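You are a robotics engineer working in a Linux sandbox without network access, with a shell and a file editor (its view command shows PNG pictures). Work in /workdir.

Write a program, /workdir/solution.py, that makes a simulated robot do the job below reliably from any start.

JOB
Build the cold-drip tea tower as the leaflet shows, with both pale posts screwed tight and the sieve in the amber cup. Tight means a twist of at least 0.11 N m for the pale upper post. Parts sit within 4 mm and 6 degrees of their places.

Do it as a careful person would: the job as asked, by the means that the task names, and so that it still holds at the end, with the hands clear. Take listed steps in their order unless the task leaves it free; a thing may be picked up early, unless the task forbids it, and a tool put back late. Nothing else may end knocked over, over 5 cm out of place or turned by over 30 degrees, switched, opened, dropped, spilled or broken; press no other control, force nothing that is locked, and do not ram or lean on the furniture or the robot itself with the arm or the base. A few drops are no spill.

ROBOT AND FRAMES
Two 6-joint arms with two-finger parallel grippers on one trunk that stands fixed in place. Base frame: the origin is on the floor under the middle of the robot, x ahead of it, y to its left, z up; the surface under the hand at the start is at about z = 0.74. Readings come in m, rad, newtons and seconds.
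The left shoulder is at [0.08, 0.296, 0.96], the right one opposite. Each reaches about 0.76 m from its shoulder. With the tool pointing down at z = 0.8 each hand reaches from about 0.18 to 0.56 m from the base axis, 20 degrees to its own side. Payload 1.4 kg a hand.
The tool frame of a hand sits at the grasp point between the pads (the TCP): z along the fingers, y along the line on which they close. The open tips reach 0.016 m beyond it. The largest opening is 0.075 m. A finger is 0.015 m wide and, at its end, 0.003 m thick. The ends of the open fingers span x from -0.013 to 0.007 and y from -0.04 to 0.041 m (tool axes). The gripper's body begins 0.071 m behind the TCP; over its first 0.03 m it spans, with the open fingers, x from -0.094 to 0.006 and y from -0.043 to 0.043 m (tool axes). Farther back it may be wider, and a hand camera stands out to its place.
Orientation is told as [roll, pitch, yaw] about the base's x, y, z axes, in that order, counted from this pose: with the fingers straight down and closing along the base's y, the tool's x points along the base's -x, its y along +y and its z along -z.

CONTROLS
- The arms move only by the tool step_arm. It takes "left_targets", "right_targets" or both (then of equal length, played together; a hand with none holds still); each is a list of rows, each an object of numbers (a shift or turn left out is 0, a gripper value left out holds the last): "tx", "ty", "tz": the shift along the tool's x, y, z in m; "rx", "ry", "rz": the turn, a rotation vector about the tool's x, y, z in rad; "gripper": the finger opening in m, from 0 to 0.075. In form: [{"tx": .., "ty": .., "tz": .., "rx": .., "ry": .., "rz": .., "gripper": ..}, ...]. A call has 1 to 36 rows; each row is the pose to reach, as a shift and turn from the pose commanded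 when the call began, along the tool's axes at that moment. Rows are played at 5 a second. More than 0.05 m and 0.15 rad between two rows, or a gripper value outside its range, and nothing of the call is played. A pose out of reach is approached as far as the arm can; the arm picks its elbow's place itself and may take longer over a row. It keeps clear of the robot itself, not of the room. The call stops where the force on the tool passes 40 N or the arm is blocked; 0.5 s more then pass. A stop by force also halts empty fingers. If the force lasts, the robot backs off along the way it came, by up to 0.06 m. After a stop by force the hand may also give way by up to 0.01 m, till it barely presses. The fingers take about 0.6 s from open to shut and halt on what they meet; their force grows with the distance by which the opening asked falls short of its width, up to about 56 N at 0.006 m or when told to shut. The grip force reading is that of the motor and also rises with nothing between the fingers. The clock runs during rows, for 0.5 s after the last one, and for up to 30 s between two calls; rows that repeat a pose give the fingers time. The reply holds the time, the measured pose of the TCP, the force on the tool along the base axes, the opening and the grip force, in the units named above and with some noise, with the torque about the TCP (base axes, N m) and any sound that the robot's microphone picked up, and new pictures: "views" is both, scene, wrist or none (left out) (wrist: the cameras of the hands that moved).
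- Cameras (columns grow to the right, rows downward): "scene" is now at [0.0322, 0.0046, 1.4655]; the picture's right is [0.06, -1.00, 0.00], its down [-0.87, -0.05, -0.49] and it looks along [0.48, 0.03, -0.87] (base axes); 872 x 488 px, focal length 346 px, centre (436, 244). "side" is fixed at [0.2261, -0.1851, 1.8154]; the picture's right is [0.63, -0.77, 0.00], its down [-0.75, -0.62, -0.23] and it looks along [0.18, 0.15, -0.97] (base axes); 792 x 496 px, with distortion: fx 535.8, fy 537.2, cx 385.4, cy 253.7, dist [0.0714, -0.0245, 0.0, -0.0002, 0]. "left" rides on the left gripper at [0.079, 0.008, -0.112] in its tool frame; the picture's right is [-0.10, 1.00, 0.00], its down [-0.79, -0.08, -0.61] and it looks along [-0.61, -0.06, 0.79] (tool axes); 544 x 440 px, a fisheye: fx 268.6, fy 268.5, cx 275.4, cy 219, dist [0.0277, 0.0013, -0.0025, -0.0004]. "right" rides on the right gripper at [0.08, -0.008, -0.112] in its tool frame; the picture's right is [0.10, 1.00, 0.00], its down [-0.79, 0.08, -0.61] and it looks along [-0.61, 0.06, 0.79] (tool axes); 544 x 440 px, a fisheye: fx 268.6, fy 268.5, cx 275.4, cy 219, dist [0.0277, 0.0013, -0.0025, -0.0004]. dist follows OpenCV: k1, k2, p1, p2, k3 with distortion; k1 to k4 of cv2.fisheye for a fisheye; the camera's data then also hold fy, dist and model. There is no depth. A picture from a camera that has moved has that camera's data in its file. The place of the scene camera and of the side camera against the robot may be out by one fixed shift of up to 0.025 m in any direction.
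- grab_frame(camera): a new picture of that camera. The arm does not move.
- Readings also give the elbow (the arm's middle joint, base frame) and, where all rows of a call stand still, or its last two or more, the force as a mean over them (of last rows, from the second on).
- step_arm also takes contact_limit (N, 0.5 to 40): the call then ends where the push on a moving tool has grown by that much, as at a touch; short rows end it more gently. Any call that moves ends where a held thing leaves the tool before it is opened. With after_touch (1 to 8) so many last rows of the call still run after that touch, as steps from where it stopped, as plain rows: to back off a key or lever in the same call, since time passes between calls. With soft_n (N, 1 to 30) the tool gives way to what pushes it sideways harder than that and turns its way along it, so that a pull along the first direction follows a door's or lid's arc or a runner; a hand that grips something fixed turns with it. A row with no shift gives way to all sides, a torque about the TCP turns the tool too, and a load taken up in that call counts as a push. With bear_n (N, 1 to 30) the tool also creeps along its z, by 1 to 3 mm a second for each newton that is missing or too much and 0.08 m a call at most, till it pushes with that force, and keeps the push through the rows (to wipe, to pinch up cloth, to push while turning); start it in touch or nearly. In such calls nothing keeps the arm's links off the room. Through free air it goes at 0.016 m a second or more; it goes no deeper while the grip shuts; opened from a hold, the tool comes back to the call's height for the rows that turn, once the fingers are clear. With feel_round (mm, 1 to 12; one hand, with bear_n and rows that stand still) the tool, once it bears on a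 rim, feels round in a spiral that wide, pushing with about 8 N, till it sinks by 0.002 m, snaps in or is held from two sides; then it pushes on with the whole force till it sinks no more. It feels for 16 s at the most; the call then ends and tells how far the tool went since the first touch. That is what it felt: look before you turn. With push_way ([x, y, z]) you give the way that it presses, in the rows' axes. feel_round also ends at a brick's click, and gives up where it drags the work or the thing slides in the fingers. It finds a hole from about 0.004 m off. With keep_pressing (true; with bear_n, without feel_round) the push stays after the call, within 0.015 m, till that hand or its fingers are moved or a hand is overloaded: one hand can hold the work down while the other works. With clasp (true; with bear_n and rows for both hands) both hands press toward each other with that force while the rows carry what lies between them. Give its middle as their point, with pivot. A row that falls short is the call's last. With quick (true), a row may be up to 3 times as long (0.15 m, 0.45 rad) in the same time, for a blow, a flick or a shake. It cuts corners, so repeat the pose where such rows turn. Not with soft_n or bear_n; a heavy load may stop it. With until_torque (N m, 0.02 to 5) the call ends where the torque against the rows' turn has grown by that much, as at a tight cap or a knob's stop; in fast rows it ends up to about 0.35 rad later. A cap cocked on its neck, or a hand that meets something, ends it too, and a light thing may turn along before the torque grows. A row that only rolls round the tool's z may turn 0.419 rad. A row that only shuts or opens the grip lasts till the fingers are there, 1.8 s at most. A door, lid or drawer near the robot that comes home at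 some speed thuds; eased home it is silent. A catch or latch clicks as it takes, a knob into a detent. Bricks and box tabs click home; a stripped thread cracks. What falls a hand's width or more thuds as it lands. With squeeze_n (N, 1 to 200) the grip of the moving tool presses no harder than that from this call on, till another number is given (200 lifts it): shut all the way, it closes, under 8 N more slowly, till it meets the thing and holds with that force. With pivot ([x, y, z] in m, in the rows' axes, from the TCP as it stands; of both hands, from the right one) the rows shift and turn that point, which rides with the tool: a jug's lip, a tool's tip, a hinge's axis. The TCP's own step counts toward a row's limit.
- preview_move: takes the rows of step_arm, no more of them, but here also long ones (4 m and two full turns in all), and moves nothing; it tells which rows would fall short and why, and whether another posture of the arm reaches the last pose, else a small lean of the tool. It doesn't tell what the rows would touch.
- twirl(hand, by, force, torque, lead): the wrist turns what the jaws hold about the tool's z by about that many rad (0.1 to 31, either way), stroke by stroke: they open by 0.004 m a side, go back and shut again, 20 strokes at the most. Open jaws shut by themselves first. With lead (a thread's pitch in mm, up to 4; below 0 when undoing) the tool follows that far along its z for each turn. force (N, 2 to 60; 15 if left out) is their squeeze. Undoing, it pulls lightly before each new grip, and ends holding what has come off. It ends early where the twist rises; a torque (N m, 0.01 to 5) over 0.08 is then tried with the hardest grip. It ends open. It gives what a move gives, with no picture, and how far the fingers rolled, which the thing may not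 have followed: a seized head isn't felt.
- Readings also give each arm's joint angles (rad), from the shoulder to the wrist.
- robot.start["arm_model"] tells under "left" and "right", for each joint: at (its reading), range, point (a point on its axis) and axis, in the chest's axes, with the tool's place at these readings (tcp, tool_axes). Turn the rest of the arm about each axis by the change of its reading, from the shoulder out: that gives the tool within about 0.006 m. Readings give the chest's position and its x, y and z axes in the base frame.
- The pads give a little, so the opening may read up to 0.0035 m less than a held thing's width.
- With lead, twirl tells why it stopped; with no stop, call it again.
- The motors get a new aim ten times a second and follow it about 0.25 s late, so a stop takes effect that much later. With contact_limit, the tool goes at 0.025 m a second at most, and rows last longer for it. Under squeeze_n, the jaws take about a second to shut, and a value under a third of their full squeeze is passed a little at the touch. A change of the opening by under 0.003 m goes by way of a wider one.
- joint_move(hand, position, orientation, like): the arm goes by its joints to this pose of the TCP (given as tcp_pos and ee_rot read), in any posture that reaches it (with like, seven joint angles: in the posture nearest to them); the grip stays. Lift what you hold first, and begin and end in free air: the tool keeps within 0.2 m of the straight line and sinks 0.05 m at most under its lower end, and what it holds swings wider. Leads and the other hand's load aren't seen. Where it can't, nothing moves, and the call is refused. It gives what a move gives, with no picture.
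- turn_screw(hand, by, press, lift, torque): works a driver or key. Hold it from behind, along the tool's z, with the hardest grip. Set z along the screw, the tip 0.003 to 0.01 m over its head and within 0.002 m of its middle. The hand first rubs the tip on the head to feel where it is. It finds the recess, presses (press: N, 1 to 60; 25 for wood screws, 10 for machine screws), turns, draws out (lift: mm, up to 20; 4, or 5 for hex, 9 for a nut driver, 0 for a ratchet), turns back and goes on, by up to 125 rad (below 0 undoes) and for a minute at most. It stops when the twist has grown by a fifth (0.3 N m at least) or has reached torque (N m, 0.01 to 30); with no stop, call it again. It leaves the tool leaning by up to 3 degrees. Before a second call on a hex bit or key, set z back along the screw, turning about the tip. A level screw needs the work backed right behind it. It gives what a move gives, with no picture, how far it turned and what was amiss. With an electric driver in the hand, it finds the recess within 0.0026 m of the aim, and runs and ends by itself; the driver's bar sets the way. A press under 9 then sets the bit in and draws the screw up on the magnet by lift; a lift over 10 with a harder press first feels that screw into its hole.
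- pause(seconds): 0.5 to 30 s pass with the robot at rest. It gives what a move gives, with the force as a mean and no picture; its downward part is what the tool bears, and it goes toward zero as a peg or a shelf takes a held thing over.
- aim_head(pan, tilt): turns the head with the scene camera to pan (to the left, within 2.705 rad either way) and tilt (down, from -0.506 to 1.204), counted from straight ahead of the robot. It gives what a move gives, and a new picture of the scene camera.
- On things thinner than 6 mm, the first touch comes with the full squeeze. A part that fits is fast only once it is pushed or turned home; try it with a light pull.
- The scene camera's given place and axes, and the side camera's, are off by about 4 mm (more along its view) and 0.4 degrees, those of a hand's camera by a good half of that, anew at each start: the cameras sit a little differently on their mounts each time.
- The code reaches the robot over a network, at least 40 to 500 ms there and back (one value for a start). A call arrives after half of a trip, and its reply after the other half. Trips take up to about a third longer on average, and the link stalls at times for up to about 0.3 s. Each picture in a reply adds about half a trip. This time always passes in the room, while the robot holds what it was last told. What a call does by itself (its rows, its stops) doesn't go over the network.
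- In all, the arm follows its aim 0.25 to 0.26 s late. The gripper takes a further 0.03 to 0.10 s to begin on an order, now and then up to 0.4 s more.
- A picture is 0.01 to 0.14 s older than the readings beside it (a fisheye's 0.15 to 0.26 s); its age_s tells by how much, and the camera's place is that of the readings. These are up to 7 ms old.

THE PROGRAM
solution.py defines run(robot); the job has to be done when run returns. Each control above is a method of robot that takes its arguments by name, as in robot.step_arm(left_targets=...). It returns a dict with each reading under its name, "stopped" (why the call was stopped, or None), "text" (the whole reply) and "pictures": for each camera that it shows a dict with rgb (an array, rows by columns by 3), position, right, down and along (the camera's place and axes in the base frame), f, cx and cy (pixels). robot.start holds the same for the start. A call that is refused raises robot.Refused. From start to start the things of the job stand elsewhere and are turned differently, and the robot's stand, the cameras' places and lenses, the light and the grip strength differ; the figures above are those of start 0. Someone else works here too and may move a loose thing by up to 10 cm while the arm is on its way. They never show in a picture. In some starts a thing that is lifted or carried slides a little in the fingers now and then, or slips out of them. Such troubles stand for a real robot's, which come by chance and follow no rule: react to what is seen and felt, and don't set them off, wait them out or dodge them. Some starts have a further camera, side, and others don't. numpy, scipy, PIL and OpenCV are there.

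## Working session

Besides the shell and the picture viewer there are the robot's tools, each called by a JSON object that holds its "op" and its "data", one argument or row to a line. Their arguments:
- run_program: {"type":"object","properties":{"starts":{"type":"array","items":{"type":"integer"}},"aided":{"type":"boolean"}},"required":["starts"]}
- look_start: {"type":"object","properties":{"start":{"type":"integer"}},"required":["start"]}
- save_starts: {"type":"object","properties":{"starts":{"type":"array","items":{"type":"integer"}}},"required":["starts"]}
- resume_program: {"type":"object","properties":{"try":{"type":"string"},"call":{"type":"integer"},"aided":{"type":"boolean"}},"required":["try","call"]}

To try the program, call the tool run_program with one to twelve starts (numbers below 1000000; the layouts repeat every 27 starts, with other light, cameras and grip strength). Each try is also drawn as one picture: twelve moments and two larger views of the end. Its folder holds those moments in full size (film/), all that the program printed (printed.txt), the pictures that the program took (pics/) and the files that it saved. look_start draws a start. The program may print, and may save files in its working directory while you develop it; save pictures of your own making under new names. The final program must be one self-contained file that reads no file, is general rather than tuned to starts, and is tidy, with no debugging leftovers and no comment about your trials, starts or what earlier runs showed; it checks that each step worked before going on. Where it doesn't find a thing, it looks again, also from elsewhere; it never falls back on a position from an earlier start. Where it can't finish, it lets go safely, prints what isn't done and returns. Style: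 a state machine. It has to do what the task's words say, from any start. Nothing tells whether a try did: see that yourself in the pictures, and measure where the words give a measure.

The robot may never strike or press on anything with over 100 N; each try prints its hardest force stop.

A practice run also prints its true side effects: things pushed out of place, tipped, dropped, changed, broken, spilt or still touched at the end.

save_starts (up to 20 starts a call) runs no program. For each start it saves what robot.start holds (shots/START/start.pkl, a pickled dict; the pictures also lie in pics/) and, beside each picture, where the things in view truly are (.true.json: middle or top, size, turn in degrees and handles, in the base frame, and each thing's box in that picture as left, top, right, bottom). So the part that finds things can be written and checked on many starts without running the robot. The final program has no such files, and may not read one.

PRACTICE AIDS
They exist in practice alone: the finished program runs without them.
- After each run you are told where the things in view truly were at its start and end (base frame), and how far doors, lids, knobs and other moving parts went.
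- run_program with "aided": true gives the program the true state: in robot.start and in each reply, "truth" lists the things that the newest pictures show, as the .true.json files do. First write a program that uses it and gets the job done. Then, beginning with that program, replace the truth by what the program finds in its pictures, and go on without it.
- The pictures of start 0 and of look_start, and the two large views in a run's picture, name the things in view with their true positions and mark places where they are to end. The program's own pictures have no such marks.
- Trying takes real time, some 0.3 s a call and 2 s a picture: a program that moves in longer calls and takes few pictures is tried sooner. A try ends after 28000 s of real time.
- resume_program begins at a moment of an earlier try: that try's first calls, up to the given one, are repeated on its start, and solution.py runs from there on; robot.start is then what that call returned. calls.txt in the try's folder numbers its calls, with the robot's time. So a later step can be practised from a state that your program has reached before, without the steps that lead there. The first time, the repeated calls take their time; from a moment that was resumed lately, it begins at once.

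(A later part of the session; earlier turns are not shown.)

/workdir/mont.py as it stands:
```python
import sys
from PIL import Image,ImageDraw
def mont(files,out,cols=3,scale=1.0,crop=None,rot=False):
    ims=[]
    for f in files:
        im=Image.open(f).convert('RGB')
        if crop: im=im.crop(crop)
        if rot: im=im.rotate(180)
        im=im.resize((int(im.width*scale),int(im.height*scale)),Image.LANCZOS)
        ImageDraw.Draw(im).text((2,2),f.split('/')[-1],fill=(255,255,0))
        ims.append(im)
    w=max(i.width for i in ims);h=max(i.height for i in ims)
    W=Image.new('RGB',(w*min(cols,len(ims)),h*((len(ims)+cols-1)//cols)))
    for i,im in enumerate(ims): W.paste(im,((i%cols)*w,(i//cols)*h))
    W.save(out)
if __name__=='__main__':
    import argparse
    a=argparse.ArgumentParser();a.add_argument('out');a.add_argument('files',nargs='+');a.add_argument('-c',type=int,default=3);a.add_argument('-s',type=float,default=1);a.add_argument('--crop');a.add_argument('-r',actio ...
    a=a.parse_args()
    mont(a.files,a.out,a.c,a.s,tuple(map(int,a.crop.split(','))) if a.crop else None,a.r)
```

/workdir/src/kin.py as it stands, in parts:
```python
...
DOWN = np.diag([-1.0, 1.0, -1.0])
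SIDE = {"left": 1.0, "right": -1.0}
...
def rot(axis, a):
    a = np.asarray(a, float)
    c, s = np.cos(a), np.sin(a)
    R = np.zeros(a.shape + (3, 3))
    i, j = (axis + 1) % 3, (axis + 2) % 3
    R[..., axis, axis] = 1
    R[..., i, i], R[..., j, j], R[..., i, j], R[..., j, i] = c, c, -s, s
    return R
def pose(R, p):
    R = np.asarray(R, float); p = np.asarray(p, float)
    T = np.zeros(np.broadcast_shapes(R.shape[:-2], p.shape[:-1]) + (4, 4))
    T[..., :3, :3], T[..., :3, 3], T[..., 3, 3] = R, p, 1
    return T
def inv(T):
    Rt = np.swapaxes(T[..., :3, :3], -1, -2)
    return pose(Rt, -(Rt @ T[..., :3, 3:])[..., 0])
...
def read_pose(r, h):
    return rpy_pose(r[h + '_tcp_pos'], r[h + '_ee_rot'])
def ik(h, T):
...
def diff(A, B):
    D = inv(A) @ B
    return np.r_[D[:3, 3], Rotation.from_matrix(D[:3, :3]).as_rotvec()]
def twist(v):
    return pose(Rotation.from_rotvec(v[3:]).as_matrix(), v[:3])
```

```bash
cd /workdir; cat > an1.py <<'E'
import sys;sys.path.insert(0,'src')
from kin import *
import pickle
np.set_printoptions(precision=1,suppress=True,linewidth=200,floatmode='fixed')
log=pickle.load(open(sys.argv[1]+'/log.pkl','rb'))
pq=None
for h,tag,C,r in log:
    if h!=sys.argv[2]: continue
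    T=read_pose(r,h);q=ik(h,T);qc=ik(h,C)
    if tag in sys.argv[3].split(','): print(tag,'cmd',C[:3,3]*1000,'e',(T[:3,3]-C[:3,3])*1000,'qe',(q-qc)*1000,'dq',np.round((qc-pq)*1000).astype(int) if pq is not None else '', 'F',np.array(r[h+'_wrist_force']))
    if tag!='rand':pq=qc
E
python3 an1.py runs/005_start2 left jm,pause,ax0,ax2 | cut -c1-170;  python3 an1.py runs/005_start2 left hold | cut -c 25-170
```

```text
jm cmd [380.0 200.0 940.0] e [-2.2  1.7  1.1] qe [  1.9  -3.6   2.0   7.5  -5.5 -31.9] dq  F [-2.7  1.3 -1.0]
pause cmd [380.0 200.0 940.0] e [-1.9  0.0  0.9] qe [ 0.2 -3.6  2.4  5.0 -5.2 -7.2] dq [0 0 0 0 0 0] F [-3.0  0.2  0.5]
ax0 cmd [382.0 200.0 940.0] e [-2.2 -0.4  0.8] qe [-1.4 -5.1  4.8  3.4 -3.9 -3.6] dq [  1   8 -11   3   0  -1] F [-3.3  0.7 -1.3]
ax0 cmd [384.0 200.0 940.0] e [-0.7 -0.8  0.5] qe [-0.7 -1.1  0.0  1.8 -5.3 -4.3] dq [  1   8 -11   3   0  -1] F [-3.9  0.2 -0.3]
ax0 cmd [386.0 200.0 940.0] e [-0.5 -0.6  1.0] qe [-0.4 -6.6  4.8 -3.4 -3.8 -1.6] dq [  1   8 -11   3   0  -1] F [-5.2  0.8 -0.9]
ax0 cmd [388.0 200.0 940.0] e [ 0.3 -0.6  0.5] qe [ 1.1 -4.9  4.2 -6.0 -5.5 -1.1] dq [  1   8 -11   4   0  -1] F [-5.1  1.4 -1.7]
ax0 cmd [390.0 200.0 940.0] e [ 0.8 -0.6  0.3] qe [ 1.6 -3.0  2.3 -6.0 -5.5  0.4] dq [  1   8 -11   4   0  -1] F [-4.0  1.0 -0.9]
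ax0 cmd [392.0 200.0 940.0] e [ 0.4 -0.8  0.6] qe [ 0.8 -4.4  3.2 -5.5 -5.5  1.2] dq [  1   8 -12   4   0  -1] F [-3.5  1.2 -0.4]
ax0 cmd [394.0 200.0 940.0] e [ 0.6 -0.8  0.4] qe [ 1.1 -4.6  4.2 -7.2 -5.2  2.9] dq [  1   8 -12   4   0  -1] F [-3.5  0.5 -0.5]
ax0 cmd [396.0 200.0 940.0] e [ 0.8 -1.2  0.3] qe [ 0.3 -3.5  2.9 -7.1 -5.2  4.7] dq [  1   8 -12   4   0  -1] F [-4.0  1.7 -0.7]
ax0 cmd [394.0 200.0 940.0] e [ 2.1 -1.0  0.3] qe [ 0.8  4.1 -7.9 -1.3 -3.8  2.2] dq [-1 -8 12 -4  0  1] F [ 1.4 -0.8  1.2]
ax0 cmd [392.0 200.0 940.0] e [-1.4 -0.3 -1.4] qe [ 0.4  3.2  2.5  2.5 -4.3  1.6] dq [-1 -8 12 -4  0  1] F [ 3.4 -0.6  1.1]
ax0 cmd [390.0 200.0 940.0] e [-0.2 -0.1 -0.9] qe [ 2.1  7.3 -5.6  6.1 -5.2 -0.1] dq [-1 -8 12 -4  0  1] F [ 3.0 -1.0 -0.3]
ax0 cmd [388.0 200.0 940.0] e [-1.1 -0.3 -0.9] qe [ 0.5  5.3 -2.3  6.2 -4.5 -0.5] dq [-1 -8 11 -4  0  1] F [ 4.1 -1.5  0.5]
ax0 cmd [386.0 200.0 940.0] e [-1.6 -0.1 -1.0] qe [ 0.6  5.2 -1.3  7.2 -5.0 -2.6] dq [-1 -8 11 -4  0  1] F [ 3.8 -0.8  0.2]
ax0 cmd [384.0 200.0 940.0] e [-0.6  0.2 -0.5] qe [ 2.0  7.6 -7.0  9.5 -4.8 -4.0] dq [-1 -8 11 -3  0  1] F [ 3.3 -0.3  1.1]
ax0 cmd [382.0 200.0 940.0] e [-0.5  0.3 -0.1] qe [ 2.3  7.8 -8.7 11.1 -4.8 -4.3] dq [-1 -8 11 -3  0  1] F [ 4.0 -1.6  0.9]
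ax0 cmd [380.0 200.0 940.0] e [-0.7  0.6 -0.3] qe [ 2.8  6.8 -6.5  9.8 -4.8 -5.8] dq [-1 -8 11 -3  0  1] F [ 4.4 -0.6  0.5]
ax0 cmd [378.0 200.0 940.0] e [ 0.0 -0.1 -0.2] qe [  1.2   9.3 -10.6  10.4  -4.5  -6.2] dq [-1 -8 11 -3  0  1] F [ 3.7 -0.7  0.3]
ax0 cmd [376.0 200.0 940.0] e [-0.6 -0.5 -1.0] qe [-0.3  7.7 -5.1  6.5 -4.6 -4.8] dq [-1 -8 11 -3  0  1] F [ 4.8 -1.0  0.6]
ax0 cmd [374.0 200.0 940.0] e [-0.2  0.2 -1.8] qe [ 2.3 10.5 -5.5  6.0 -5.1 -5.3] dq [-1 -8 11 -3  0  1] F [ 3.8 -1.0  0.6]
ax0 cmd [372.0 200.0 940.0] e [-0.2  0.3 -1.6] qe [ 2.1  8.6 -3.8  4.4 -4.6 -7.1] dq [-1 -8 11 -3  0  1] F [ 4.1 -0.8  0.6]
ax0 cmd [374.0 200.0 940.0] e [-1.3 -0.3 -1.1] qe [-0.4  3.9  0.5  3.7 -4.3 -4.6] dq [  1   8 -11   3   0  -1] F [-0.6  0.3 -1.1]
ax0 cmd [376.0 200.0 940.0] e [ 0.0 -1.2  1.2] qe [-1.7 -2.0 -2.2  1.0 -4.3 -3.2] dq [  1   8 -11   3   0  -1] F [-3.1  1.2 -0.9]
ax0 cmd [378.0 200.0 940.0] e [-1.0 -1.4  0.4] qe [-3.0 -5.4  5.7 -3.5 -4.3 -2.0] dq [  1   8 -11   3   0  -1] F [-4.2  1.3 -0.8]
ax0 cmd [380.0 200.0 940.0] e [-0.7 -2.0  0.4] qe [-4.2 -4.6  4.5 -4.1 -4.0  1.2] dq [  1   8 -11   3   0  -1] F [-3.4  1.4 -0.7]
ax2 cmd [380.0 200.0 942.0] e [-0.4 -1.6 -1.4] qe [-1.5  2.1  3.1 -3.2 -3.7 12.5] dq [ 0 -1 -7  8  0  0] F [ 0.7 -1.1 -1.5]
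ax2 cmd [380.0 200.0 944.0] e [ 0.5 -1.8 -0.9] qe [-1.7  4.8 -2.9 -0.8 -3.4 10.7] dq [ 0 -1 -7  8  0  0] F [ 0.8  0.6 -0.1]
ax2 cmd [380.0 200.0 946.0] e [ 0.0 -1.2 -1.6] qe [-0.2  3.2  2.3 -3.5 -3.7 11.2] dq [ 0 -1 -7  8  0  0] F [ 0.1 -1.0 -0.4]
ax2 cmd [380.0 200.0 948.0] e [ 0.3 -0.8 -1.7] qe [ 1.0  3.9  1.7 -3.6 -3.7 10.0] dq [ 0  0 -7  8  0  0] F [ 1.2 -0.2 -0.3]
ax2 cmd [380.0 200.0 950.0] e [ 0.9 -1.0 -1.1] qe [ 0.8  5.4 -2.9 -1.4 -3.4 10.2] dq [ 0  0 -7  8  0  0] F [-0.9 -0.4 -1.7]
ax2 cmd [380.0 200.0 952.0] e [ 1.4 -1.0 -0.5] qe [ 1.5  2.9 -2.4 -3.7 -4.3  9.5] dq [ 0  0 -7  8  0  0] F [-1.3  0.0 -1.5]
ax2 cmd [380.0 200.0 954.0] e [ 1.3 -0.5 -0.1] qe [ 2.1  4.3 -5.7  0.6 -2.9  8.9] dq [ 0  0 -8  8  0  0] F [-0.8 -1.0 -1.2]
ax2 cmd [380.0 200.0 956.0] e [ 0.4 -1.1 -0.9] qe [ 0.3  3.3 -0.8 -1.7 -4.4  7.7] dq [ 0  0 -8  8  0  0] F [-0.3  0.5 -1.6]
ax2 cmd [380.0 200.0 954.0] e [ 0.3 -1.1  0.9] qe [ 0.5  4.6 -9.4  7.6 -4.9  7.5] dq [ 0  0  8 -8  0  0] F [ 2.7 -1.0  0.6]
ax2 cmd [380.0 200.0 952.0] e [-0.9 -0.4  1.2] qe [ 1.3  4.3 -9.2 13.1 -4.4  7.7] dq [ 0  0  8 -8  0  0] F [ 3.1 -2.2  1.5]
ax2 cmd [380.0 200.0 950.0] e [-1.2 -0.2  1.1] qe [ 1.6  2.9 -6.8 12.1 -4.4  7.4] dq [ 0  0  7 -8  0  0] F [ 2.5 -0.3  1.0]
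ax2 cmd [380.0 200.0 948.0] e [-1.4 -0.6  0.9] qe [ 0.2  2.6 -5.7 11.2 -4.4  6.8] dq [ 0  0  7 -8  0  0] F [ 2.5 -0.8  0.6]
ax2 cmd [380.0 200.0 946.0] e [-0.6 -0.7  1.3] qe [ 0.3  3.8 -9.4 11.7 -3.8  6.7] dq [ 0  0  7 -8  0  0] F [ 2.0 -0.2  0.7]
ax2 cmd [380.0 200.0 944.0] e [-1.2 -0.2  0.8] qe [ 1.3  1.0 -3.3  8.5 -3.8  7.6] dq [ 0  1  7 -8  0  0] F [2.1 0.3 0.7]
ax2 cmd [380.0 200.0 942.0] e [-1.2 -0.3  1.4] qe [ 1.1  0.9 -5.6 10.9 -3.8  7.9] dq [ 0  1  7 -8  0  0] F [ 2.4 -0.3  1.3]
ax2 cmd [380.0 200.0 940.0] e [-2.0 -0.1  0.8] qe [ 1.3 -0.4 -1.0  9.5 -4.4  7.7] dq [ 0  1  7 -8  0  0] F [ 3.2 -0.7  1.6]
ax2 cmd [380.0 200.0 938.0] e [-2.1 -1.1  0.9] qe [-1.8 -1.5 -0.2  7.9 -3.8  8.8] dq [ 0  1  7 -8  0  0] F [ 3.3 -1.5  1.7]
ax2 cmd [380.0 200.0 936.0] e [-1.6 -1.3  1.2] qe [-2.0 -1.6 -1.7  7.2 -4.2  7.0] dq [ 0  1  7 -8  0  0] F [1.8 0.6 0.3]
ax2 cmd [380.0 200.0 934.0] e [-1.6 -0.9  2.2] qe [-0.3 -2.8 -3.9 10.4 -5.2  7.3] dq [ 0  1  7 -8  0  0] F [ 1.9 -0.7  0.9]
ax2 cmd [380.0 200.0 932.0] e [-1.5 -0.3  1.0] qe [ 1.5 -2.6  0.7  5.7 -5.2  7.5] dq [ 0  1  7 -8  0  0] F [ 1.9 -0.1  0.7]
ax2 cmd [380.0 200.0 934.0] e [-0.2 -0.5  0.5] qe [ 0.9 -1.7  0.4  0.5 -2.9  8.1] dq [ 0 -1 -7  8  0  0] F [-4.7  0.6 -0.7]
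ax2 cmd [380.0 200.0 936.0] e [ 0.5 -0.6 -1.0] qe [ 1.8  0.3  3.4 -6.0 -4.5  7.2] dq [ 0 -1 -7  8  0  0] F [-2.7  0.0 -0.1]
ax2 cmd [380.0 200.0 938.0] e [ 0.5 -0.4 -1.6] qe [ 2.3  0.3  5.8 -8.4 -4.5  6.7] dq [ 0 -1 -7  8  0  0] F [-2.6  0.4 -0.9]
ax2 cmd [380.0 200.0 940.0] e [ 0.9 -0.9 -0.8] qe [ 1.0 -0.8  3.6 -8.0 -3.7  8.0] dq [ 0 -1 -7  8  0  0] F [-3.0  0.1 -1.5]
0.0] e [-1.9  0.0  0.8] qe [ 0.2 -3.5  2.7  4.6 -5.2 -7.2] dq [0 0 0 0 0 0] F [-3.0  1.1 -1.0]
0.0] e [-1.8  0.0  0.9] qe [ 0.2 -3.2  1.8  5.1 -5.2 -7.2] dq [0 0 0 0 0 0] F [-2.5  1.0  0.1]
1.6] e [-1.8  1.8 -0.1] qe [ 0.0  2.3 -4.6 14.0  5.8 -8.1] dq [ -35 -127  249 -348  -47  523] F [ 3.5 -0.5  0.2]
1.7] e [-0.4 -1.8 -1.1] qe [-1.1  2.1  0.8 -1.5 -7.0  8.2] dq [   38   -37   -39   127   171 -1123] F [ 3.8 -1.4  1.0]
9.2] e [ 0.8 -0.2 -0.6] qe [ -4.2  -4.2   7.5 -11.3   9.7  -6.5] dq [-149  312 -475  184 -194  794] F [ 1.1 -0.9  0.8]
1.1] e [-1.7  1.7 -1.0] qe [ 5.1  0.3  3.7  4.4 -2.8  0.1] dq [ 131 -428  693 -343   14  -10] F [ 2.4 -0.3  1.3]
9.9] e [-1.7 -0.7  1.5] qe [ -0.5 -15.8  15.1 -10.6  -9.4 -11.1] dq [-123  296 -540  435  312  146] F [-3.9  1.8 -1.3]
5.4] e [-1.8  0.5 -1.7] qe [-2.1  4.5  0.5  6.8  5.9 10.1] dq [  24 -107  282 -359 -133 -448] F [1.3 0.0 0.5]
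7.4] e [ 0.9  1.1 -1.1] qe [-0.2  6.9 -4.2  0.7  9.3  7.8] dq [ 338 -171   83  102 -217 -317] F [ 0.5  0.5 -2.4]
5.7] e [-0.9 -1.7  0.1] qe [-3.7 -6.3  7.6 -7.9 -4.8 -5.7] dq [-423  124  -56  -66  427  774] F [-3.0  1.8 -1.0]
1.5] e [ 0.6  2.4 -2.9] qe [  6.7  -3.0  14.2 -17.4   4.4   3.5] dq [  360  -163   128   194  -469 -1033] F [-0.1  0.2 -1.9]
8.0] e [-2.1  1.8 -0.8] qe [  3.5  -0.9   2.2   8.9  -7.9 -11.2] dq [-467   18   47 -371  267  459] F [-2.7  1.9 -1.4]
3.6] e [ 0.8 -1.3 -0.0] qe [ -0.2  -3.2   4.8 -11.9  -6.2 -11.0] dq [ 60  89 -63  97 109 664] F [-1.3 -0.1  0.9]
4.6] e [3.5 2.4 0.3] qe [  5.1  10.2 -11.5  -1.0   5.6   5.7] dq [ 573 -238  228   -5 -296 -253] F [ 2.3 -0.2  1.0]
0.0] e [1.3 1.4 0.2] qe [  8.0  -1.8   1.9  -8.7 -10.6 -17.5] dq [ -57  151 -194  105  143  136] F [-3.2  1.3 -0.6]
0.3] e [-1.4 -2.4  0.9] qe [-4.0 -8.5  8.8 -6.6 -7.8 -4.7] dq [-277  277 -397  109   49   24] F [-3.5  1.5 -1.0]
8.4] e [-2.3 -1.7  1.2] qe [ -0.5  -0.7  -6.5  16.2 -10.3  11.9] dq [ -12 -340  452 -171  223  -54] F [ 2.7 -0.9  0.3]
0.6] e [-1.0  2.1  2.9] qe [  1.0 -13.9   8.9  -4.2   8.0 -10.4] dq [ 266  507 -569  348 -206   26] F [-4.0 -0.1 -0.8]
5.6] e [-1.6  1.1 -0.7] qe [-0.8  5.5 -2.9  9.2 10.5 13.7] dq [ -73 -648  673 -335  -85 -796] F [3.1 0.0 0.4]
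0.6] e [ 0.1 -1.8 -0.1] qe [ -3.7  -6.9  10.1 -12.6  -5.3 -11.5] dq [  42  340 -285    2   91  773] F [-4.3  0.0 -0.5]
4.6] e [ 0.0  0.8 -2.1] qe [ -0.5  -1.0   8.8 -10.5   7.4   8.1] dq [  -71  -178   164   176  -400 -1019] F [-0.3 -0.2 -1.3]
7.2] e [0.8 0.6 0.3] qe [ 4.0 -5.6  6.3 -8.2 -6.0 -9.1] dq [ -92  379 -537  164   41  157] F [-3.4  0.4 -0.9]
8.6] e [-1.4 -0.4 -1.3] qe [  0.2   5.7  -2.4   7.4  -8.3 -10.4] dq [-161 -429  539 -398  247  372] F [ 2.5 -1.0  1.3]
5.0] e [2.6 1.4 1.8] qe [ 1.1 -0.3 -6.9 -0.7  8.6 -9.8] dq [  18  393 -365   86  -37  351] F [-3.6  1.4 -1.3]
1.5] e [-0.9 -0.7  0.1] qe [-3.0 -3.5  4.6 -1.1  4.8 13.1] dq [155 -18  -2 124  -1 -61] F [-1.5 -0.1 -1.7]
2.1] e [ 0.2 -2.6  0.8] qe [-1.7 -4.3  2.7 -6.8 -6.8 12.2] dq [-141  140 -251  124   19 -433] F [-4.3  0.5 -1.2]
1.7] e [-1.4 -2.3 -1.0] qe [-5.6  5.9 -3.2  7.1 -6.4 -8.9] dq [ 221 -420  652 -303  224  595] F [ 0.7 -0.7 -0.3]
```

```bash
cd /workdir
python3 mont.py tmp/m.png shots/{0,1,2,3,4,5,7,12,15,18,21,24}/pics/000_right.png -c 4 -s 0.85 -r
```

```text
(no output)
```

View /workdir/tmp/m.png

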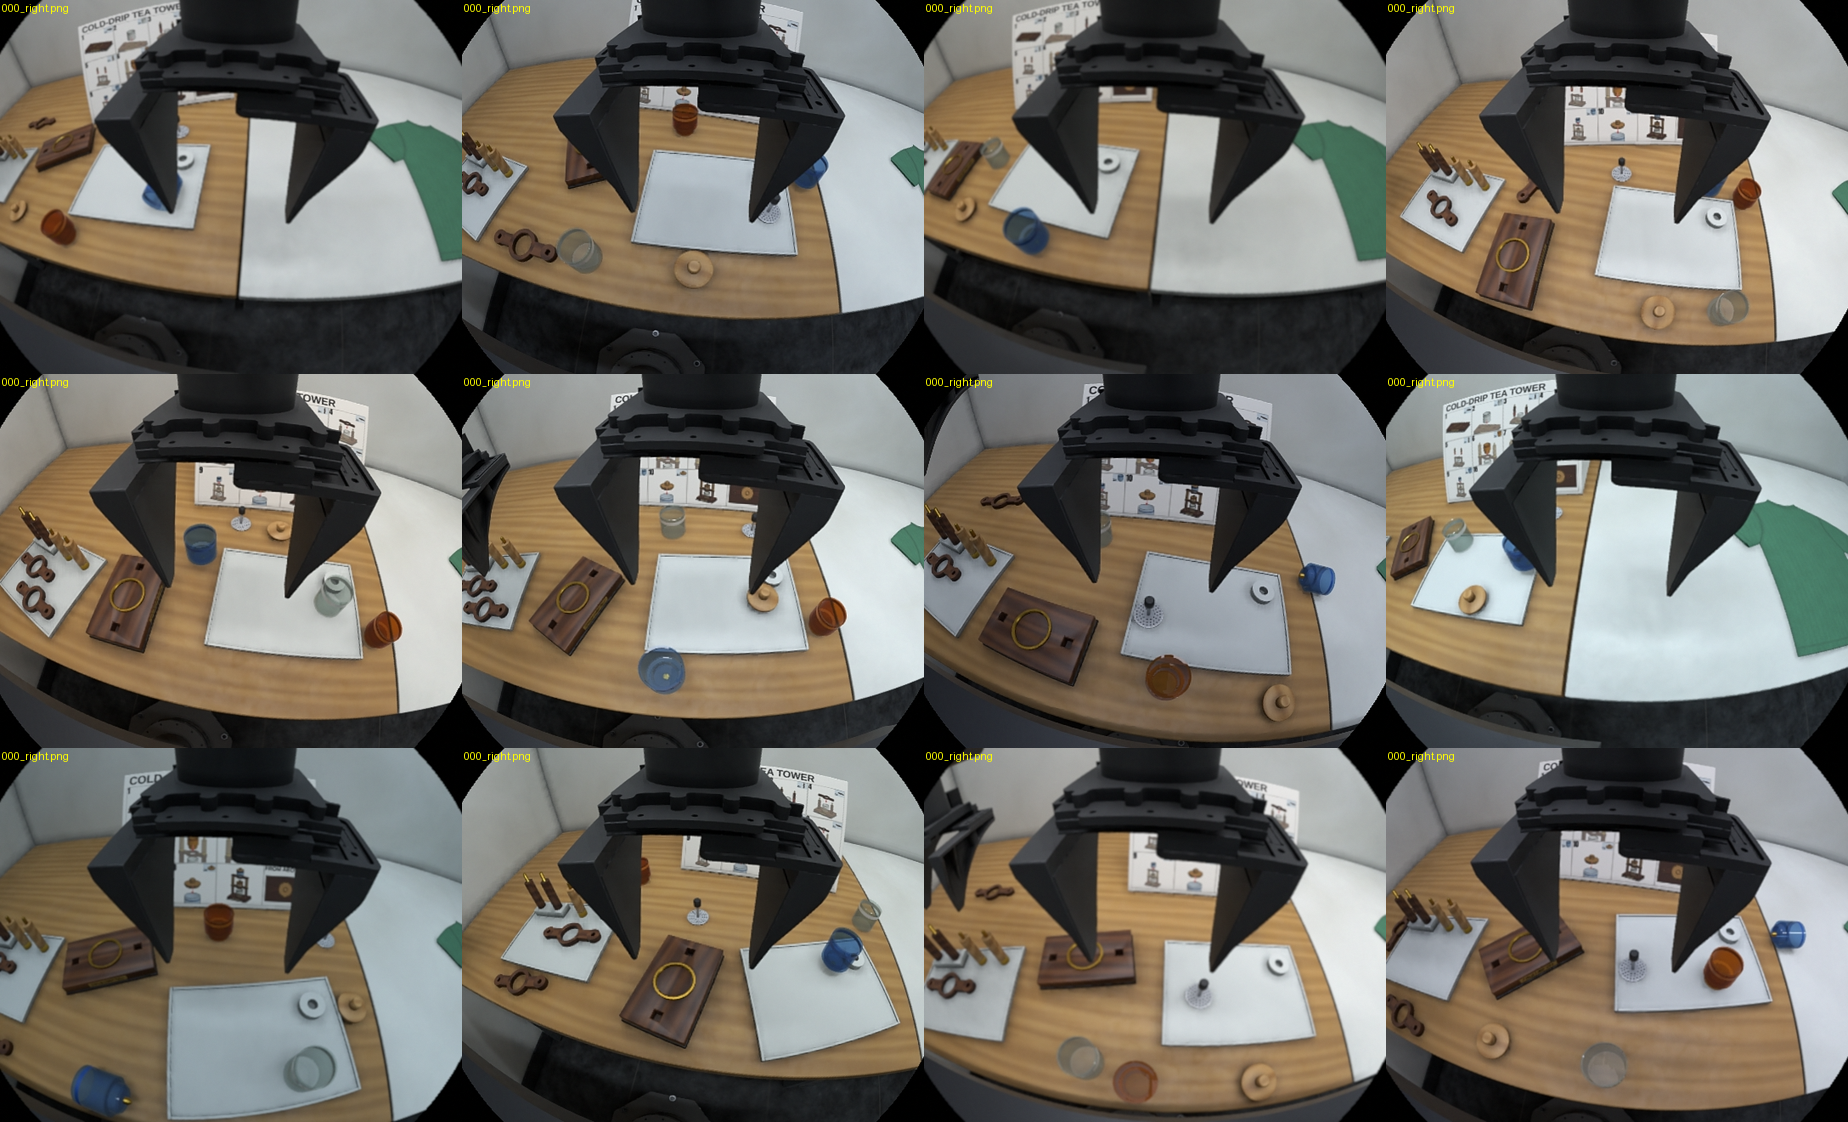

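```bash
cd /workdir; cat > src/probe.py <<'E'
from kin import *
import pickle,time
np.set_printoptions(precision=4,suppress=True,linewidth=160)
KEYS=['tx','ty','tz','rx','ry','rz']
class P:
    def __init__(s,robot):
        s.robot=robot; s.r=robot.start; s.C={h:read_pose(s.r,h) for h in SIDE}; s.log=[]; s.shots=[]
        s.truth={}; s.note(s.r)
    def note(s,r):
        for t in r.get('truth',[]): s.truth.setdefault(t['name'],[]); 
        d={}
        for t in r.get('truth',[]): d.setdefault(t['name'],[]).append(t)
        s.truth.update(d)
    def rows(s,h,Ts,grip=None,**kw):
        for i in range(0,len(Ts),36):
            part=Ts[i:i+36]
            rows=[dict(zip(KEYS,map(float,diff(s.C[h],T)))) for T in part]
            if grip is not None:
                for r in rows: r['gripper']=grip
            s.r=s.robot.step_arm(**{h+'_targets':rows},**kw); s.C[h]=part[-1]
            s.log.append((h,s.C[h],{k:v for k,v in s.r.items() if k not in('pictures','truth')}))
            if s.r['stopped']: print('STOP',s.r['stopped']); s.C[h]=read_pose(s.r,h); break
        return s.r
    def line(s,h,T,step=.03,astep=.12,hold=1,**kw):
        A=s.C[h]; v=diff(A,T); n=int(np.ceil(max(np.linalg.norm(v[:3])/step,np.linalg.norm(v[3:])/astep,1e-6)))
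        return s.rows(h,[A@twist(v*(i+1)/n) for i in range(n)]+[T]*hold,**kw)
    def via(s,h,T,z=0.93):
        A=s.C[h].copy();A[2,3]=max(A[2,3],z);B=T.copy();B[2,3]=max(B[2,3],z)
        Ts=[];cur=s.C[h]
        for X in [A,B,T]:
            v=diff(cur,X); n=int(np.ceil(max(np.linalg.norm(v[:3])/.04,np.linalg.norm(v[3:])/.14)))
            Ts+=[cur@twist(v*(i+1)/n) for i in range(n)]; cur=X
        return s.rows(h,Ts+[T])
    def shot(s,cam,tag=''):
        r=s.robot.grab_frame(camera=cam); s.note(r)
        s.shots.append(dict(cam=cam,tag=tag,pic=r['pictures'][cam],r={k:v for k,v in s.r.items() if k not in('pictures','truth','text')},truth=r.get('truth'),C=dict(s.C)))
    def save(s): pickle.dump(dict(shots=s.shots,log=s.log),open('data.pkl','wb'))
LO=np.array([-2.5,-1.5,0.3,-1.5,-1.5,-2.0]);HI=np.array([2.5,2.0,3.0,1.5,1.5,2.0])
def ok(h,T):
    q=ik(h,T); return bool(np.all(q>LO)&np.all(q<HI))
def tool(p,az,tilt,spin=0):
    return pose(rot(2,az)@rot(1,-tilt)@rot(2,spin)@DOWN,p)
E
cat > solution.py <<'E'
import sys; sys.path.insert(0,'/workdir/src')
from probe import *
def run(robot):
    p=P(robot); rng=np.random.default_rng(1)
    p.via('left',tool([0.22,0.5,0.98],0.6,0)); p.via('right',tool([0.22,-0.5,0.98],-0.6,0))
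    p.shot('scene'); c=np.array(p.truth['tower plinth'][0]['centre'])
    for h in SIDE:
        s=SIDE[h]; n=0
        rad=np.arctan2(c[1]-0.3*s,c[0]-0.06)
        while n<22:
            az=rad+rng.uniform(-1.5,1.5); tilt=rng.uniform(-0.1,0.7)
            T=tool([0,0,0],az,tilt,rng.uniform(-.3,.3))
            d=rng.uniform(0.09,0.25)
            T[:3,3]=c+T[:3,:3]@np.array([rng.uniform(-0.03,0.03),0,-d])+rng.uniform(-.02,.02,3)
            cam=T@[0.08,0,-0.112,1]
            if not ok(h,T) or T[2,3]<0.85 or cam[2]<0.92 or cam[0]<0.17 or (T[1,3]>0.12 and T[2,3]<0.9): continue
            p.via(h,T); p.rows(h,[T]); p.shot(h); n+=1
            if n%6==0: p.shot('scene')
        p.via(h,tool([0.22,0.5*s,0.98],0.6*s,0))
    p.save()
E
```

```text
(no output)
```

{"op": "run_program", "data": {
  "starts": [3,5,12,17],
  "aided": true
}}

```text
start 3: the program ran to its end; ended at 185 s after 143 calls; force stops 0; side effects: none; picture: runs/006_start3/film.png
truly, at the start (base frame, m): tower plinth middle [0.315, 0.029, 0.755], turned 3.0 degrees; dark lower post middle [0.479, 0.369, 0.811], turned -95.0 degrees; dark lower post middle [0.474, 0.31, 0.811], turned -95.0 degrees; wooden yoke middle [0.379, 0.28, 0.754], turned 67.0 degrees; wooden yoke middle [0.513, 0.049, 0.746], turned -21.0 degrees; glass beaker middle [0.277, -0.353, 0.769], turned -7.0 degrees; amber brewing cup middle [0.518, -0.415, 0.77], turned -105.0 degrees; steel sieve middle [0.558, -0.134, 0.765], turned -15.0 degrees; blue water flask middle [0.537, -0.329, 0.776], turned -80.0 degrees; wooden flask lid middle [0.268, -0.238, 0.754], turned -1.0 degrees; pale upper post middle [0.467, 0.24, 0.795], turned 85.0 degrees; pale upper post middle [0.461, 0.18, 0.795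], turned 85.0 degrees; post board middle [0.406, 0.281, 0.753], turned -95.0 degrees; glassware board middle [0.416, -0.258, 0.75], turned -90.0 degrees
truly, at the end (base frame, m): tower plinth middle [0.315, 0.029, 0.755], turned 3.0 degrees; dark lower post middle [0.479, 0.369, 0.811], turned -95.0 degrees; dark lower post middle [0.474, 0.31, 0.811], turned -95.0 degrees; wooden yoke middle [0.379, 0.28, 0.754], turned 67.0 degrees; wooden yoke middle [0.513, 0.049, 0.746], turned -21.0 degrees; glass beaker middle [0.277, -0.353, 0.769], turned -7.0 degrees; amber brewing cup middle [0.518, -0.415, 0.77], turned -105.0 degrees; steel sieve middle [0.558, -0.134, 0.765], turned -15.0 degrees; blue water flask middle [0.537, -0.329, 0.776], turned -80.0 degrees; wooden flask lid middle [0.268, -0.238, 0.754], turned -1.0 degrees; pale upper post middle [0.467, 0.24, 0.795], turned 85.0 degrees; pale upper post middle [0.461, 0.18, 0.795], turned 85.0 degrees; post board middle [0.406, 0.281, 0.753], turned -95.0 degrees; glassware board middle [0.416, -0.258, 0.75], turned -90.0 degrees

start 5: the program ran to its end; ended at 168 s after 143 calls; force stops 0; side effects: none; picture: runs/006_start5/film.png
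truly, at the start (base frame, m): tower plinth middle [0.393, 0.07, 0.755], turned -24.0 degrees; dark lower post middle [0.461, 0.449, 0.811], turned -85.0 degrees; dark lower post middle [0.466, 0.389, 0.811], turned -85.0 degrees; wooden yoke middle [0.345, 0.309, 0.754], turned -85.0 degrees; wooden yoke middle [0.401, 0.384, 0.754], turned -85.0 degrees; glass beaker middle [0.591, -0.097, 0.769], turned 30.0 degrees; amber brewing cup middle [0.361, -0.375, 0.77], turned 177.0 degrees; steel sieve middle [0.6, -0.277, 0.765], turned -172.0 degrees; blue water flask middle [0.277, -0.111, 0.776], turned 175.0 degrees; wooden flask lid middle [0.415, -0.27, 0.762], turned -115.0 degrees; pale upper post middle [0.472, 0.32, 0.795], turned 95.0 degrees; pale upper post middle [0.477, 0.26, 0.795], turned 95.0 degrees; glassware board middle [0.416, -0.208, 0.75], turned -90.0 degrees; post board middle [0.404, 0.349, 0.753], turned -85.0 degrees
truly, at the end (base frame, m): tower plinth middle [0.393, 0.07, 0.755], turned -24.0 degrees; dark lower post middle [0.461, 0.449, 0.811], turned -85.0 degrees; dark lower post middle [0.466, 0.389, 0.811], turned -85.0 degrees; wooden yoke middle [0.345, 0.309, 0.754], turned -85.0 degrees; wooden yoke middle [0.401, 0.384, 0.754], turned -85.0 degrees; glass beaker middle [0.591, -0.097, 0.769], turned 30.0 degrees; amber brewing cup middle [0.361, -0.375, 0.77], turned 177.0 degrees; steel sieve middle [0.6, -0.277, 0.765], turned -172.0 degrees; blue water flask middle [0.277, -0.111, 0.776], turned 175.0 degrees; wooden flask lid middle [0.415, -0.27, 0.762], turned -115.0 degrees; pale upper post middle [0.472, 0.32, 0.795], turned 95.0 degrees; pale upper post middle [0.477, 0.26, 0.795], turned 95.0 degrees; post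 board middle [0.404, 0.349, 0.753], turned -85.0 degrees; glassware board middle [0.416, -0.208, 0.75], turned -90.0 degrees

start 12: the program ran to its end; ended at 174 s after 143 calls; force stops 0; side effects: none; picture: runs/006_start12/film.png
truly, at the start (base frame, m): tower plinth middle [0.474, 0.085, 0.755], turned -152.0 degrees; dark lower post middle [0.481, 0.477, 0.811], turned -90.0 degrees; dark lower post middle [0.481, 0.417, 0.811], turned -90.0 degrees; wooden yoke middle [0.281, 0.405, 0.746], turned -101.0 degrees; wooden yoke middle [0.399, 0.415, 0.754], turned -113.0 degrees; glass beaker middle [0.484, -0.092, 0.777], turned -172.0 degrees; amber brewing cup middle [0.587, -0.146, 0.77], turned 176.0 degrees; steel sieve middle [0.59, -0.284, 0.765], turned 146.0 degrees; blue water flask middle [0.434, -0.277, 0.784], turned -4.0 degrees; wooden flask lid middle [0.348, -0.187, 0.762], turned 14.0 degrees; pale upper post middle [0.481, 0.347, 0.795], turned 90.0 degrees; pale upper post middle [0.481, 0.287, 0.795], turned 90.0 degrees; post board middle [0.416, 0.382, 0.753], turned -90.0 degrees; glassware board middle [0.416, -0.158, 0.75], turned -90.0 degrees
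truly, at the end (base frame, m): tower plinth middle [0.474, 0.085, 0.755], turned -152.0 degrees; dark lower post middle [0.481, 0.477, 0.811], turned -90.0 degrees; dark lower post middle [0.481, 0.417, 0.811], turned -90.0 degrees; wooden yoke middle [0.281, 0.405, 0.746], turned -101.0 degrees; wooden yoke middle [0.399, 0.415, 0.754], turned -113.0 degrees; glass beaker middle [0.484, -0.092, 0.777], turned -172.0 degrees; amber brewing cup middle [0.587, -0.146, 0.77], turned 176.0 degrees; steel sieve middle [0.59, -0.284, 0.765], turned 146.0 degrees; blue water flask middle [0.434, -0.277, 0.784], turned -4.0 degrees; wooden flask lid middle [0.348, -0.187, 0.762], turned 14.0 degrees; pale upper post middle [0.481, 0.347, 0.795], turned 90.0 degrees; pale upper post middle [0.481, 0.287, 0.795], turned 90.0 degrees; glassware board middle [0.416, -0.158, 0.75], turned -90.0 degrees; tower leaflet middle [0.755, -0.13, 0.873], turned -88.0 degrees; post board middle [0.416, 0.382, 0.753], turned -90.0 degrees

start 17: the program ran to its end; ended at 137 s after 143 calls; force stops 0; side effects: none; picture: runs/006_start17/film.png
truly, at the start (base frame, m): tower plinth middle [0.438, -0.006, 0.755], turned -83.0 degrees; dark lower post middle [0.45, 0.373, 0.811], turned -93.0 degrees; dark lower post middle [0.447, 0.313, 0.811], turned -93.0 degrees; wooden yoke middle [0.267, 0.017, 0.746], turned 139.0 degrees; wooden yoke middle [0.382, 0.317, 0.754], turned -93.0 degrees; glass beaker middle [0.583, -0.057, 0.769], turned 52.0 degrees; amber brewing cup middle [0.275, -0.136, 0.77], turned -54.0 degrees; steel sieve middle [0.571, -0.212, 0.765], turned 54.0 degrees; blue water flask middle [0.463, -0.176, 0.784], turned 137.0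 degrees; wooden flask lid middle [0.472, -0.431, 0.754], turned 150.0 degrees; pale upper post middle [0.443, 0.243, 0.795], turned 87.0 degrees; pale upper post middle [0.44, 0.183, 0.795], turned 87.0 degrees; glassware board middle [0.416, -0.258, 0.75], turned -90.0 degrees; post board middle [0.38, 0.282, 0.753], turned -93.0 degrees
truly, at the end (base frame, m): tower plinth middle [0.438, -0.006, 0.755], turned -83.0 degrees; dark lower post middle [0.45, 0.373, 0.811], turned -93.0 degrees; dark lower post middle [0.447, 0.313, 0.811], turned -93.0 degrees; wooden yoke middle [0.267, 0.017, 0.746], turned 139.0 degrees; wooden yoke middle [0.382, 0.317, 0.754], turned -93.0 degrees; glass beaker middle [0.583, -0.057, 0.769], turned 52.0 degrees; amber brewing cup middle [0.275, -0.136, 0.77], turned -54.0 degrees; steel sieve middle [0.571, -0.212, 0.765], turned 54.0 degrees; blue water flask middle [0.463, -0.176, 0.784], turned 137.0 degrees; wooden flask lid middle [0.472, -0.431, 0.754], turned 150.0 degrees; pale upper post middle [0.443, 0.243, 0.795], turned 87.0 degrees; pale upper post middle [0.44, 0.183, 0.795], turned 87.0 degrees; glassware board middle [0.416, -0.258, 0.75], turned -90.0 degrees; post board middle [0.38, 0.282, 0.753], turned -93.0 degrees; tower leaflet middle [0.741, -0.217, 0.873], turned -91.0 degrees
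```

```bash
cd /workdir; ls runs; cat runs/006*/printed.txt; ls runs/006_start3/pics | grep png | tr '\n' ' '
```

```text
003_start2
004_start2
005_start2
005_start29
006_start12
006_start17
006_start3
006_start5
000_left.png 000_right.png 000_scene.png 000_side.png 003_scene.png 007_left.png 011_left.png 015_left.png 019_left.png 022_left.png 026_left.png 027_scene.png 030_left.png 034_left.png 037_left.png 041_left.png 044_left.png 048_left.png 049_scene.png 052_left.png 056_left.png 060_left.png 063_left.png 067_left.png 070_left.png 071_scene.png 074_left.png 078_left.png 082_left.png 086_left.png 091_right.png 094_right.png 098_right.png 102_right.png 105_right.png 108_right.png 109_scene.png 112_right.png 116_right.png 119_right.png 123_right.png 126_right.png 129_right.png 130_scene.png 133_right.png 136_right.png 140_right.png 143_right.png 146_right.png 150_right.png 151_scene.png 154_right.png 157_right.png 161_right.png 164_right.png 
```

```bash
cd /workdir; cat > src/vis0.py <<'E'
import cv2, numpy as np
from kin import *
def apply(T,P): return P@T[:3,:3].T+T[:3,3]
class View:
    def __init__(s,pic):
        s.rgb=pic['rgb']; s.f=np.array([pic['f'],pic.get('fy',pic['f'])]); s.c=np.array([pic['cx'],pic['cy']])
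        s.model=pic.get('model'); s.k=pic.get('dist')
        R=np.c_[pic['right'],pic['down'],pic['along']]; u,_,v=np.linalg.svd(R)
        s.T=pose(u@v,pic['position'])
        s.img=cv2.GaussianBlur(np.log(s.rgb.astype(np.float32)+25),(0,0),0.7)
    def pix(s,P):
        if s.model=='fisheye':
            r=np.hypot(P[...,0],P[...,1])+1e-12; t=np.arctan2(r,P[...,2]); t2=t*t
            d=t*(1+t2*(s.k[0]+t2*(s.k[1]+t2*(s.k[2]+t2*s.k[3]))))
            return P[...,:2]*(d/r)[...,None]*s.f+s.c
        x=P[...,:2]/np.maximum(P[...,2:],1e-3)
        if s.model=='radial':
            r2=(x*x).sum(-1,keepdims=True); x=x*(1+r2*(s.k[0]+r2*s.k[1]))
        return x*s.f+s.c
    def project(s,P,T=None): return s.pix(apply(inv(s.T if T is None else T),P))
    def ray(s,uv):
        x=(np.asarray(uv,float)-s.c)/s.f
        if s.model=='fisheye':
            d=np.linalg.norm(x,axis=-1,keepdims=True)+1e-12; t=d.copy()
            for _ in range(6):
                t2=t*t; t=d/(1+t2*(s.k[0]+t2*(s.k[1]+t2*(s.k[2]+t2*s.k[3]))))
            return np.concatenate([x/d*np.sin(t),np.cos(t)],-1)
        v=np.concatenate([x,np.ones_like(x[...,:1])],-1); return v/np.linalg.norm(v,axis=-1,keepdims=True)
    def sample(s,uv,img=None):
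        img=s.img if img is None else img
        u=uv.reshape(-1,uv.shape[-2],2).astype(np.float32)
        return cv2.remap(img,u[...,0],u[...,1],cv2.INTER_LINEAR,borderMode=cv2.BORDER_REPLICATE).reshape(uv.shape[:-1]+img.shape[2:])
def seg(a,b,step=0.004):
    a,b=np.array(a,float),np.array(b,float); n=max(2,int(np.linalg.norm(b-a)/step))
    t=(np.arange(n)+.5)/n; return a+t[:,None]*(b-a),np.tile((b-a)/np.linalg.norm(b-a),(n,1))
def circ(r,z,c=(0,0),step=0.004):
    n=max(12,int(2*np.pi*r/step)); a=np.arange(n)*2*np.pi/n
    return np.c_[c[0]+r*np.cos(a),c[1]+r*np.sin(a),np.full(n,z)],np.c_[-np.sin(a),np.cos(a),0*a]
def rect(hx,hy,z,c=(0,0),step=0.004):
    P=np.array([[hx,hy,z],[-hx,hy,z],[-hx,-hy,z],[hx,-hy,z]])+[c[0],c[1],0]
    return cat([seg(P[i],P[(i+1)%4],step) for i in range(4)])
def cat(L): return np.concatenate([l[0] for l in L]),np.concatenate([l[1] for l in L])
def draw(v,pts,scale=2,crop=None,col=(0,255,0),base=None):
    im=cv2.resize(v.rgb,None,fx=scale,fy=scale,interpolation=cv2.INTER_CUBIC) if base is None else base
    for u in pts:
        if np.all(np.abs(u)<3000): cv2.circle(im,tuple(np.round(((u+.5)*scale-.5)*16).astype(int)),14,col,-1,cv2.LINE_AA,4)
    return im
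def tile(ims,cols,out):
    from PIL import Image
    h=max(i.shape[0] for i in ims);w=max(i.shape[1] for i in ims)
    W=np.zeros((h*((len(ims)+cols-1)//cols),w*cols,3),np.uint8)
    for k,i in enumerate(ims): W[(k//cols)*h:(k//cols)*h+i.shape[0],(k%cols)*w:(k%cols)*w+i.shape[1]]=i
    Image.fromarray(W).save(out)
E
cat > an2.py <<'E'
import sys;sys.path.insert(0,'src')
from vis0 import *
import pickle
D=pickle.load(open(sys.argv[1]+'/data.pkl','rb'))['shots']
t=[t for t in D[0]['truth'] if t['name']=='tower plinth'][0]
T=pose(rot(2,np.radians(t['yaw'])),t['centre'][:2]+[0.74])
P,_=cat([rect(.088,.055,0.0),rect(.088,.055,0.028),circ(0.03,0.03),rect(.007,.007,.028,(.06,0)),rect(.007,.007,.028,(-.06,0))])
ims=[]
for s in [s for s in D if s['cam']!='scene'][::4]:
    v=View(s['pic']); im=draw(v,v.project(apply(T,P)),1); ims.append(im[::-1,::-1][100:,40:-40])
tile(ims,4,'tmp/m.png')
E
python3 an2.py runs/006_start3
```

```text
(no output)
```

View /workdir/tmp/m.png

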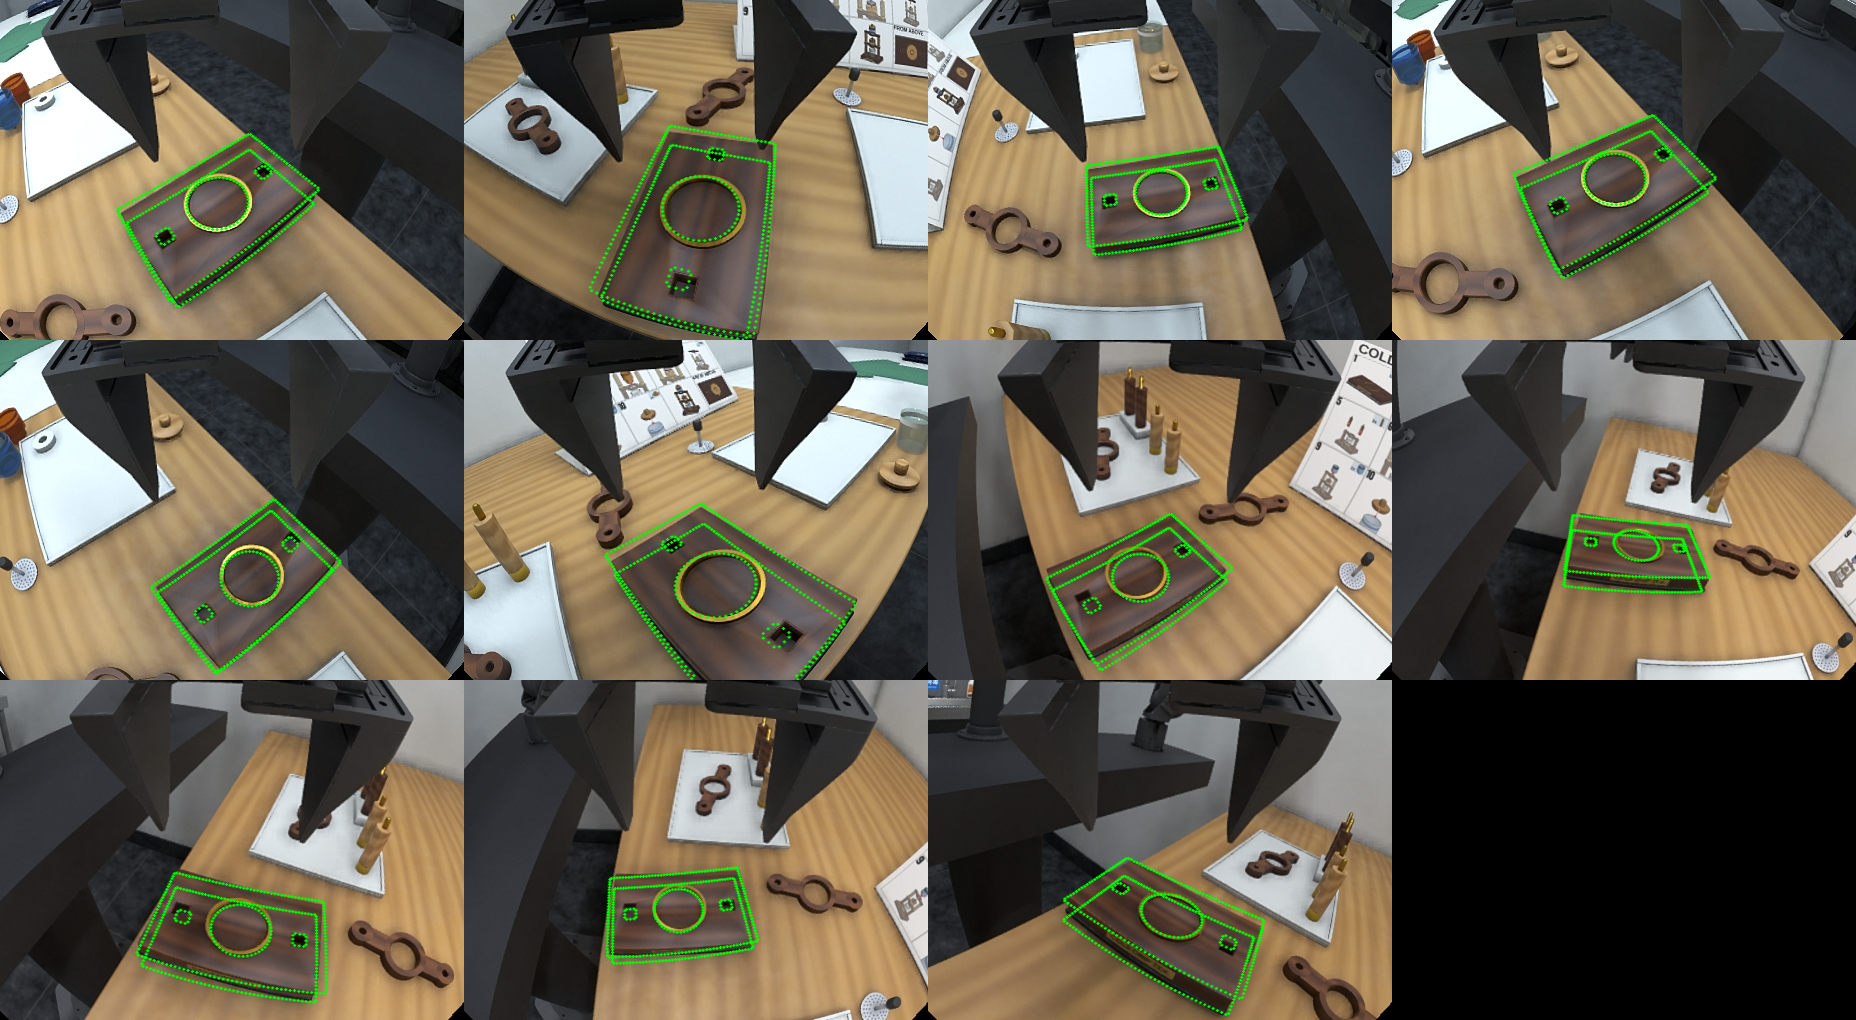

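```bash
cd /workdir; P=runs/006_start3/pics; python3 - <<'E'
from PIL import Image
import numpy as np
P='runs/006_start3/pics/'
def f(n,box,s):
    im=Image.open(P+n).rotate(180).crop(box); im=im.resize((int(im.width*s),int(im.height*s)),Image.BICUBIC)
    return Image.fromarray((255*(np.asarray(im)/255.)**0.7).astype(np.uint8))
a=f('082_left.png',(160,230,460,440),3.2);b=f('022_left.png',(150,200,380,440),3.2); c=f('160_right.png' if 0 else '157_right.png',(160,260,420,440),3.2)
W=Image.new('RGB',(1750,1260));W.paste(a,(0,0));W.paste(b,(970,0));W.paste(c,(0,680));W.save('tmp/m.png')
E
```

```text
(no output)
```

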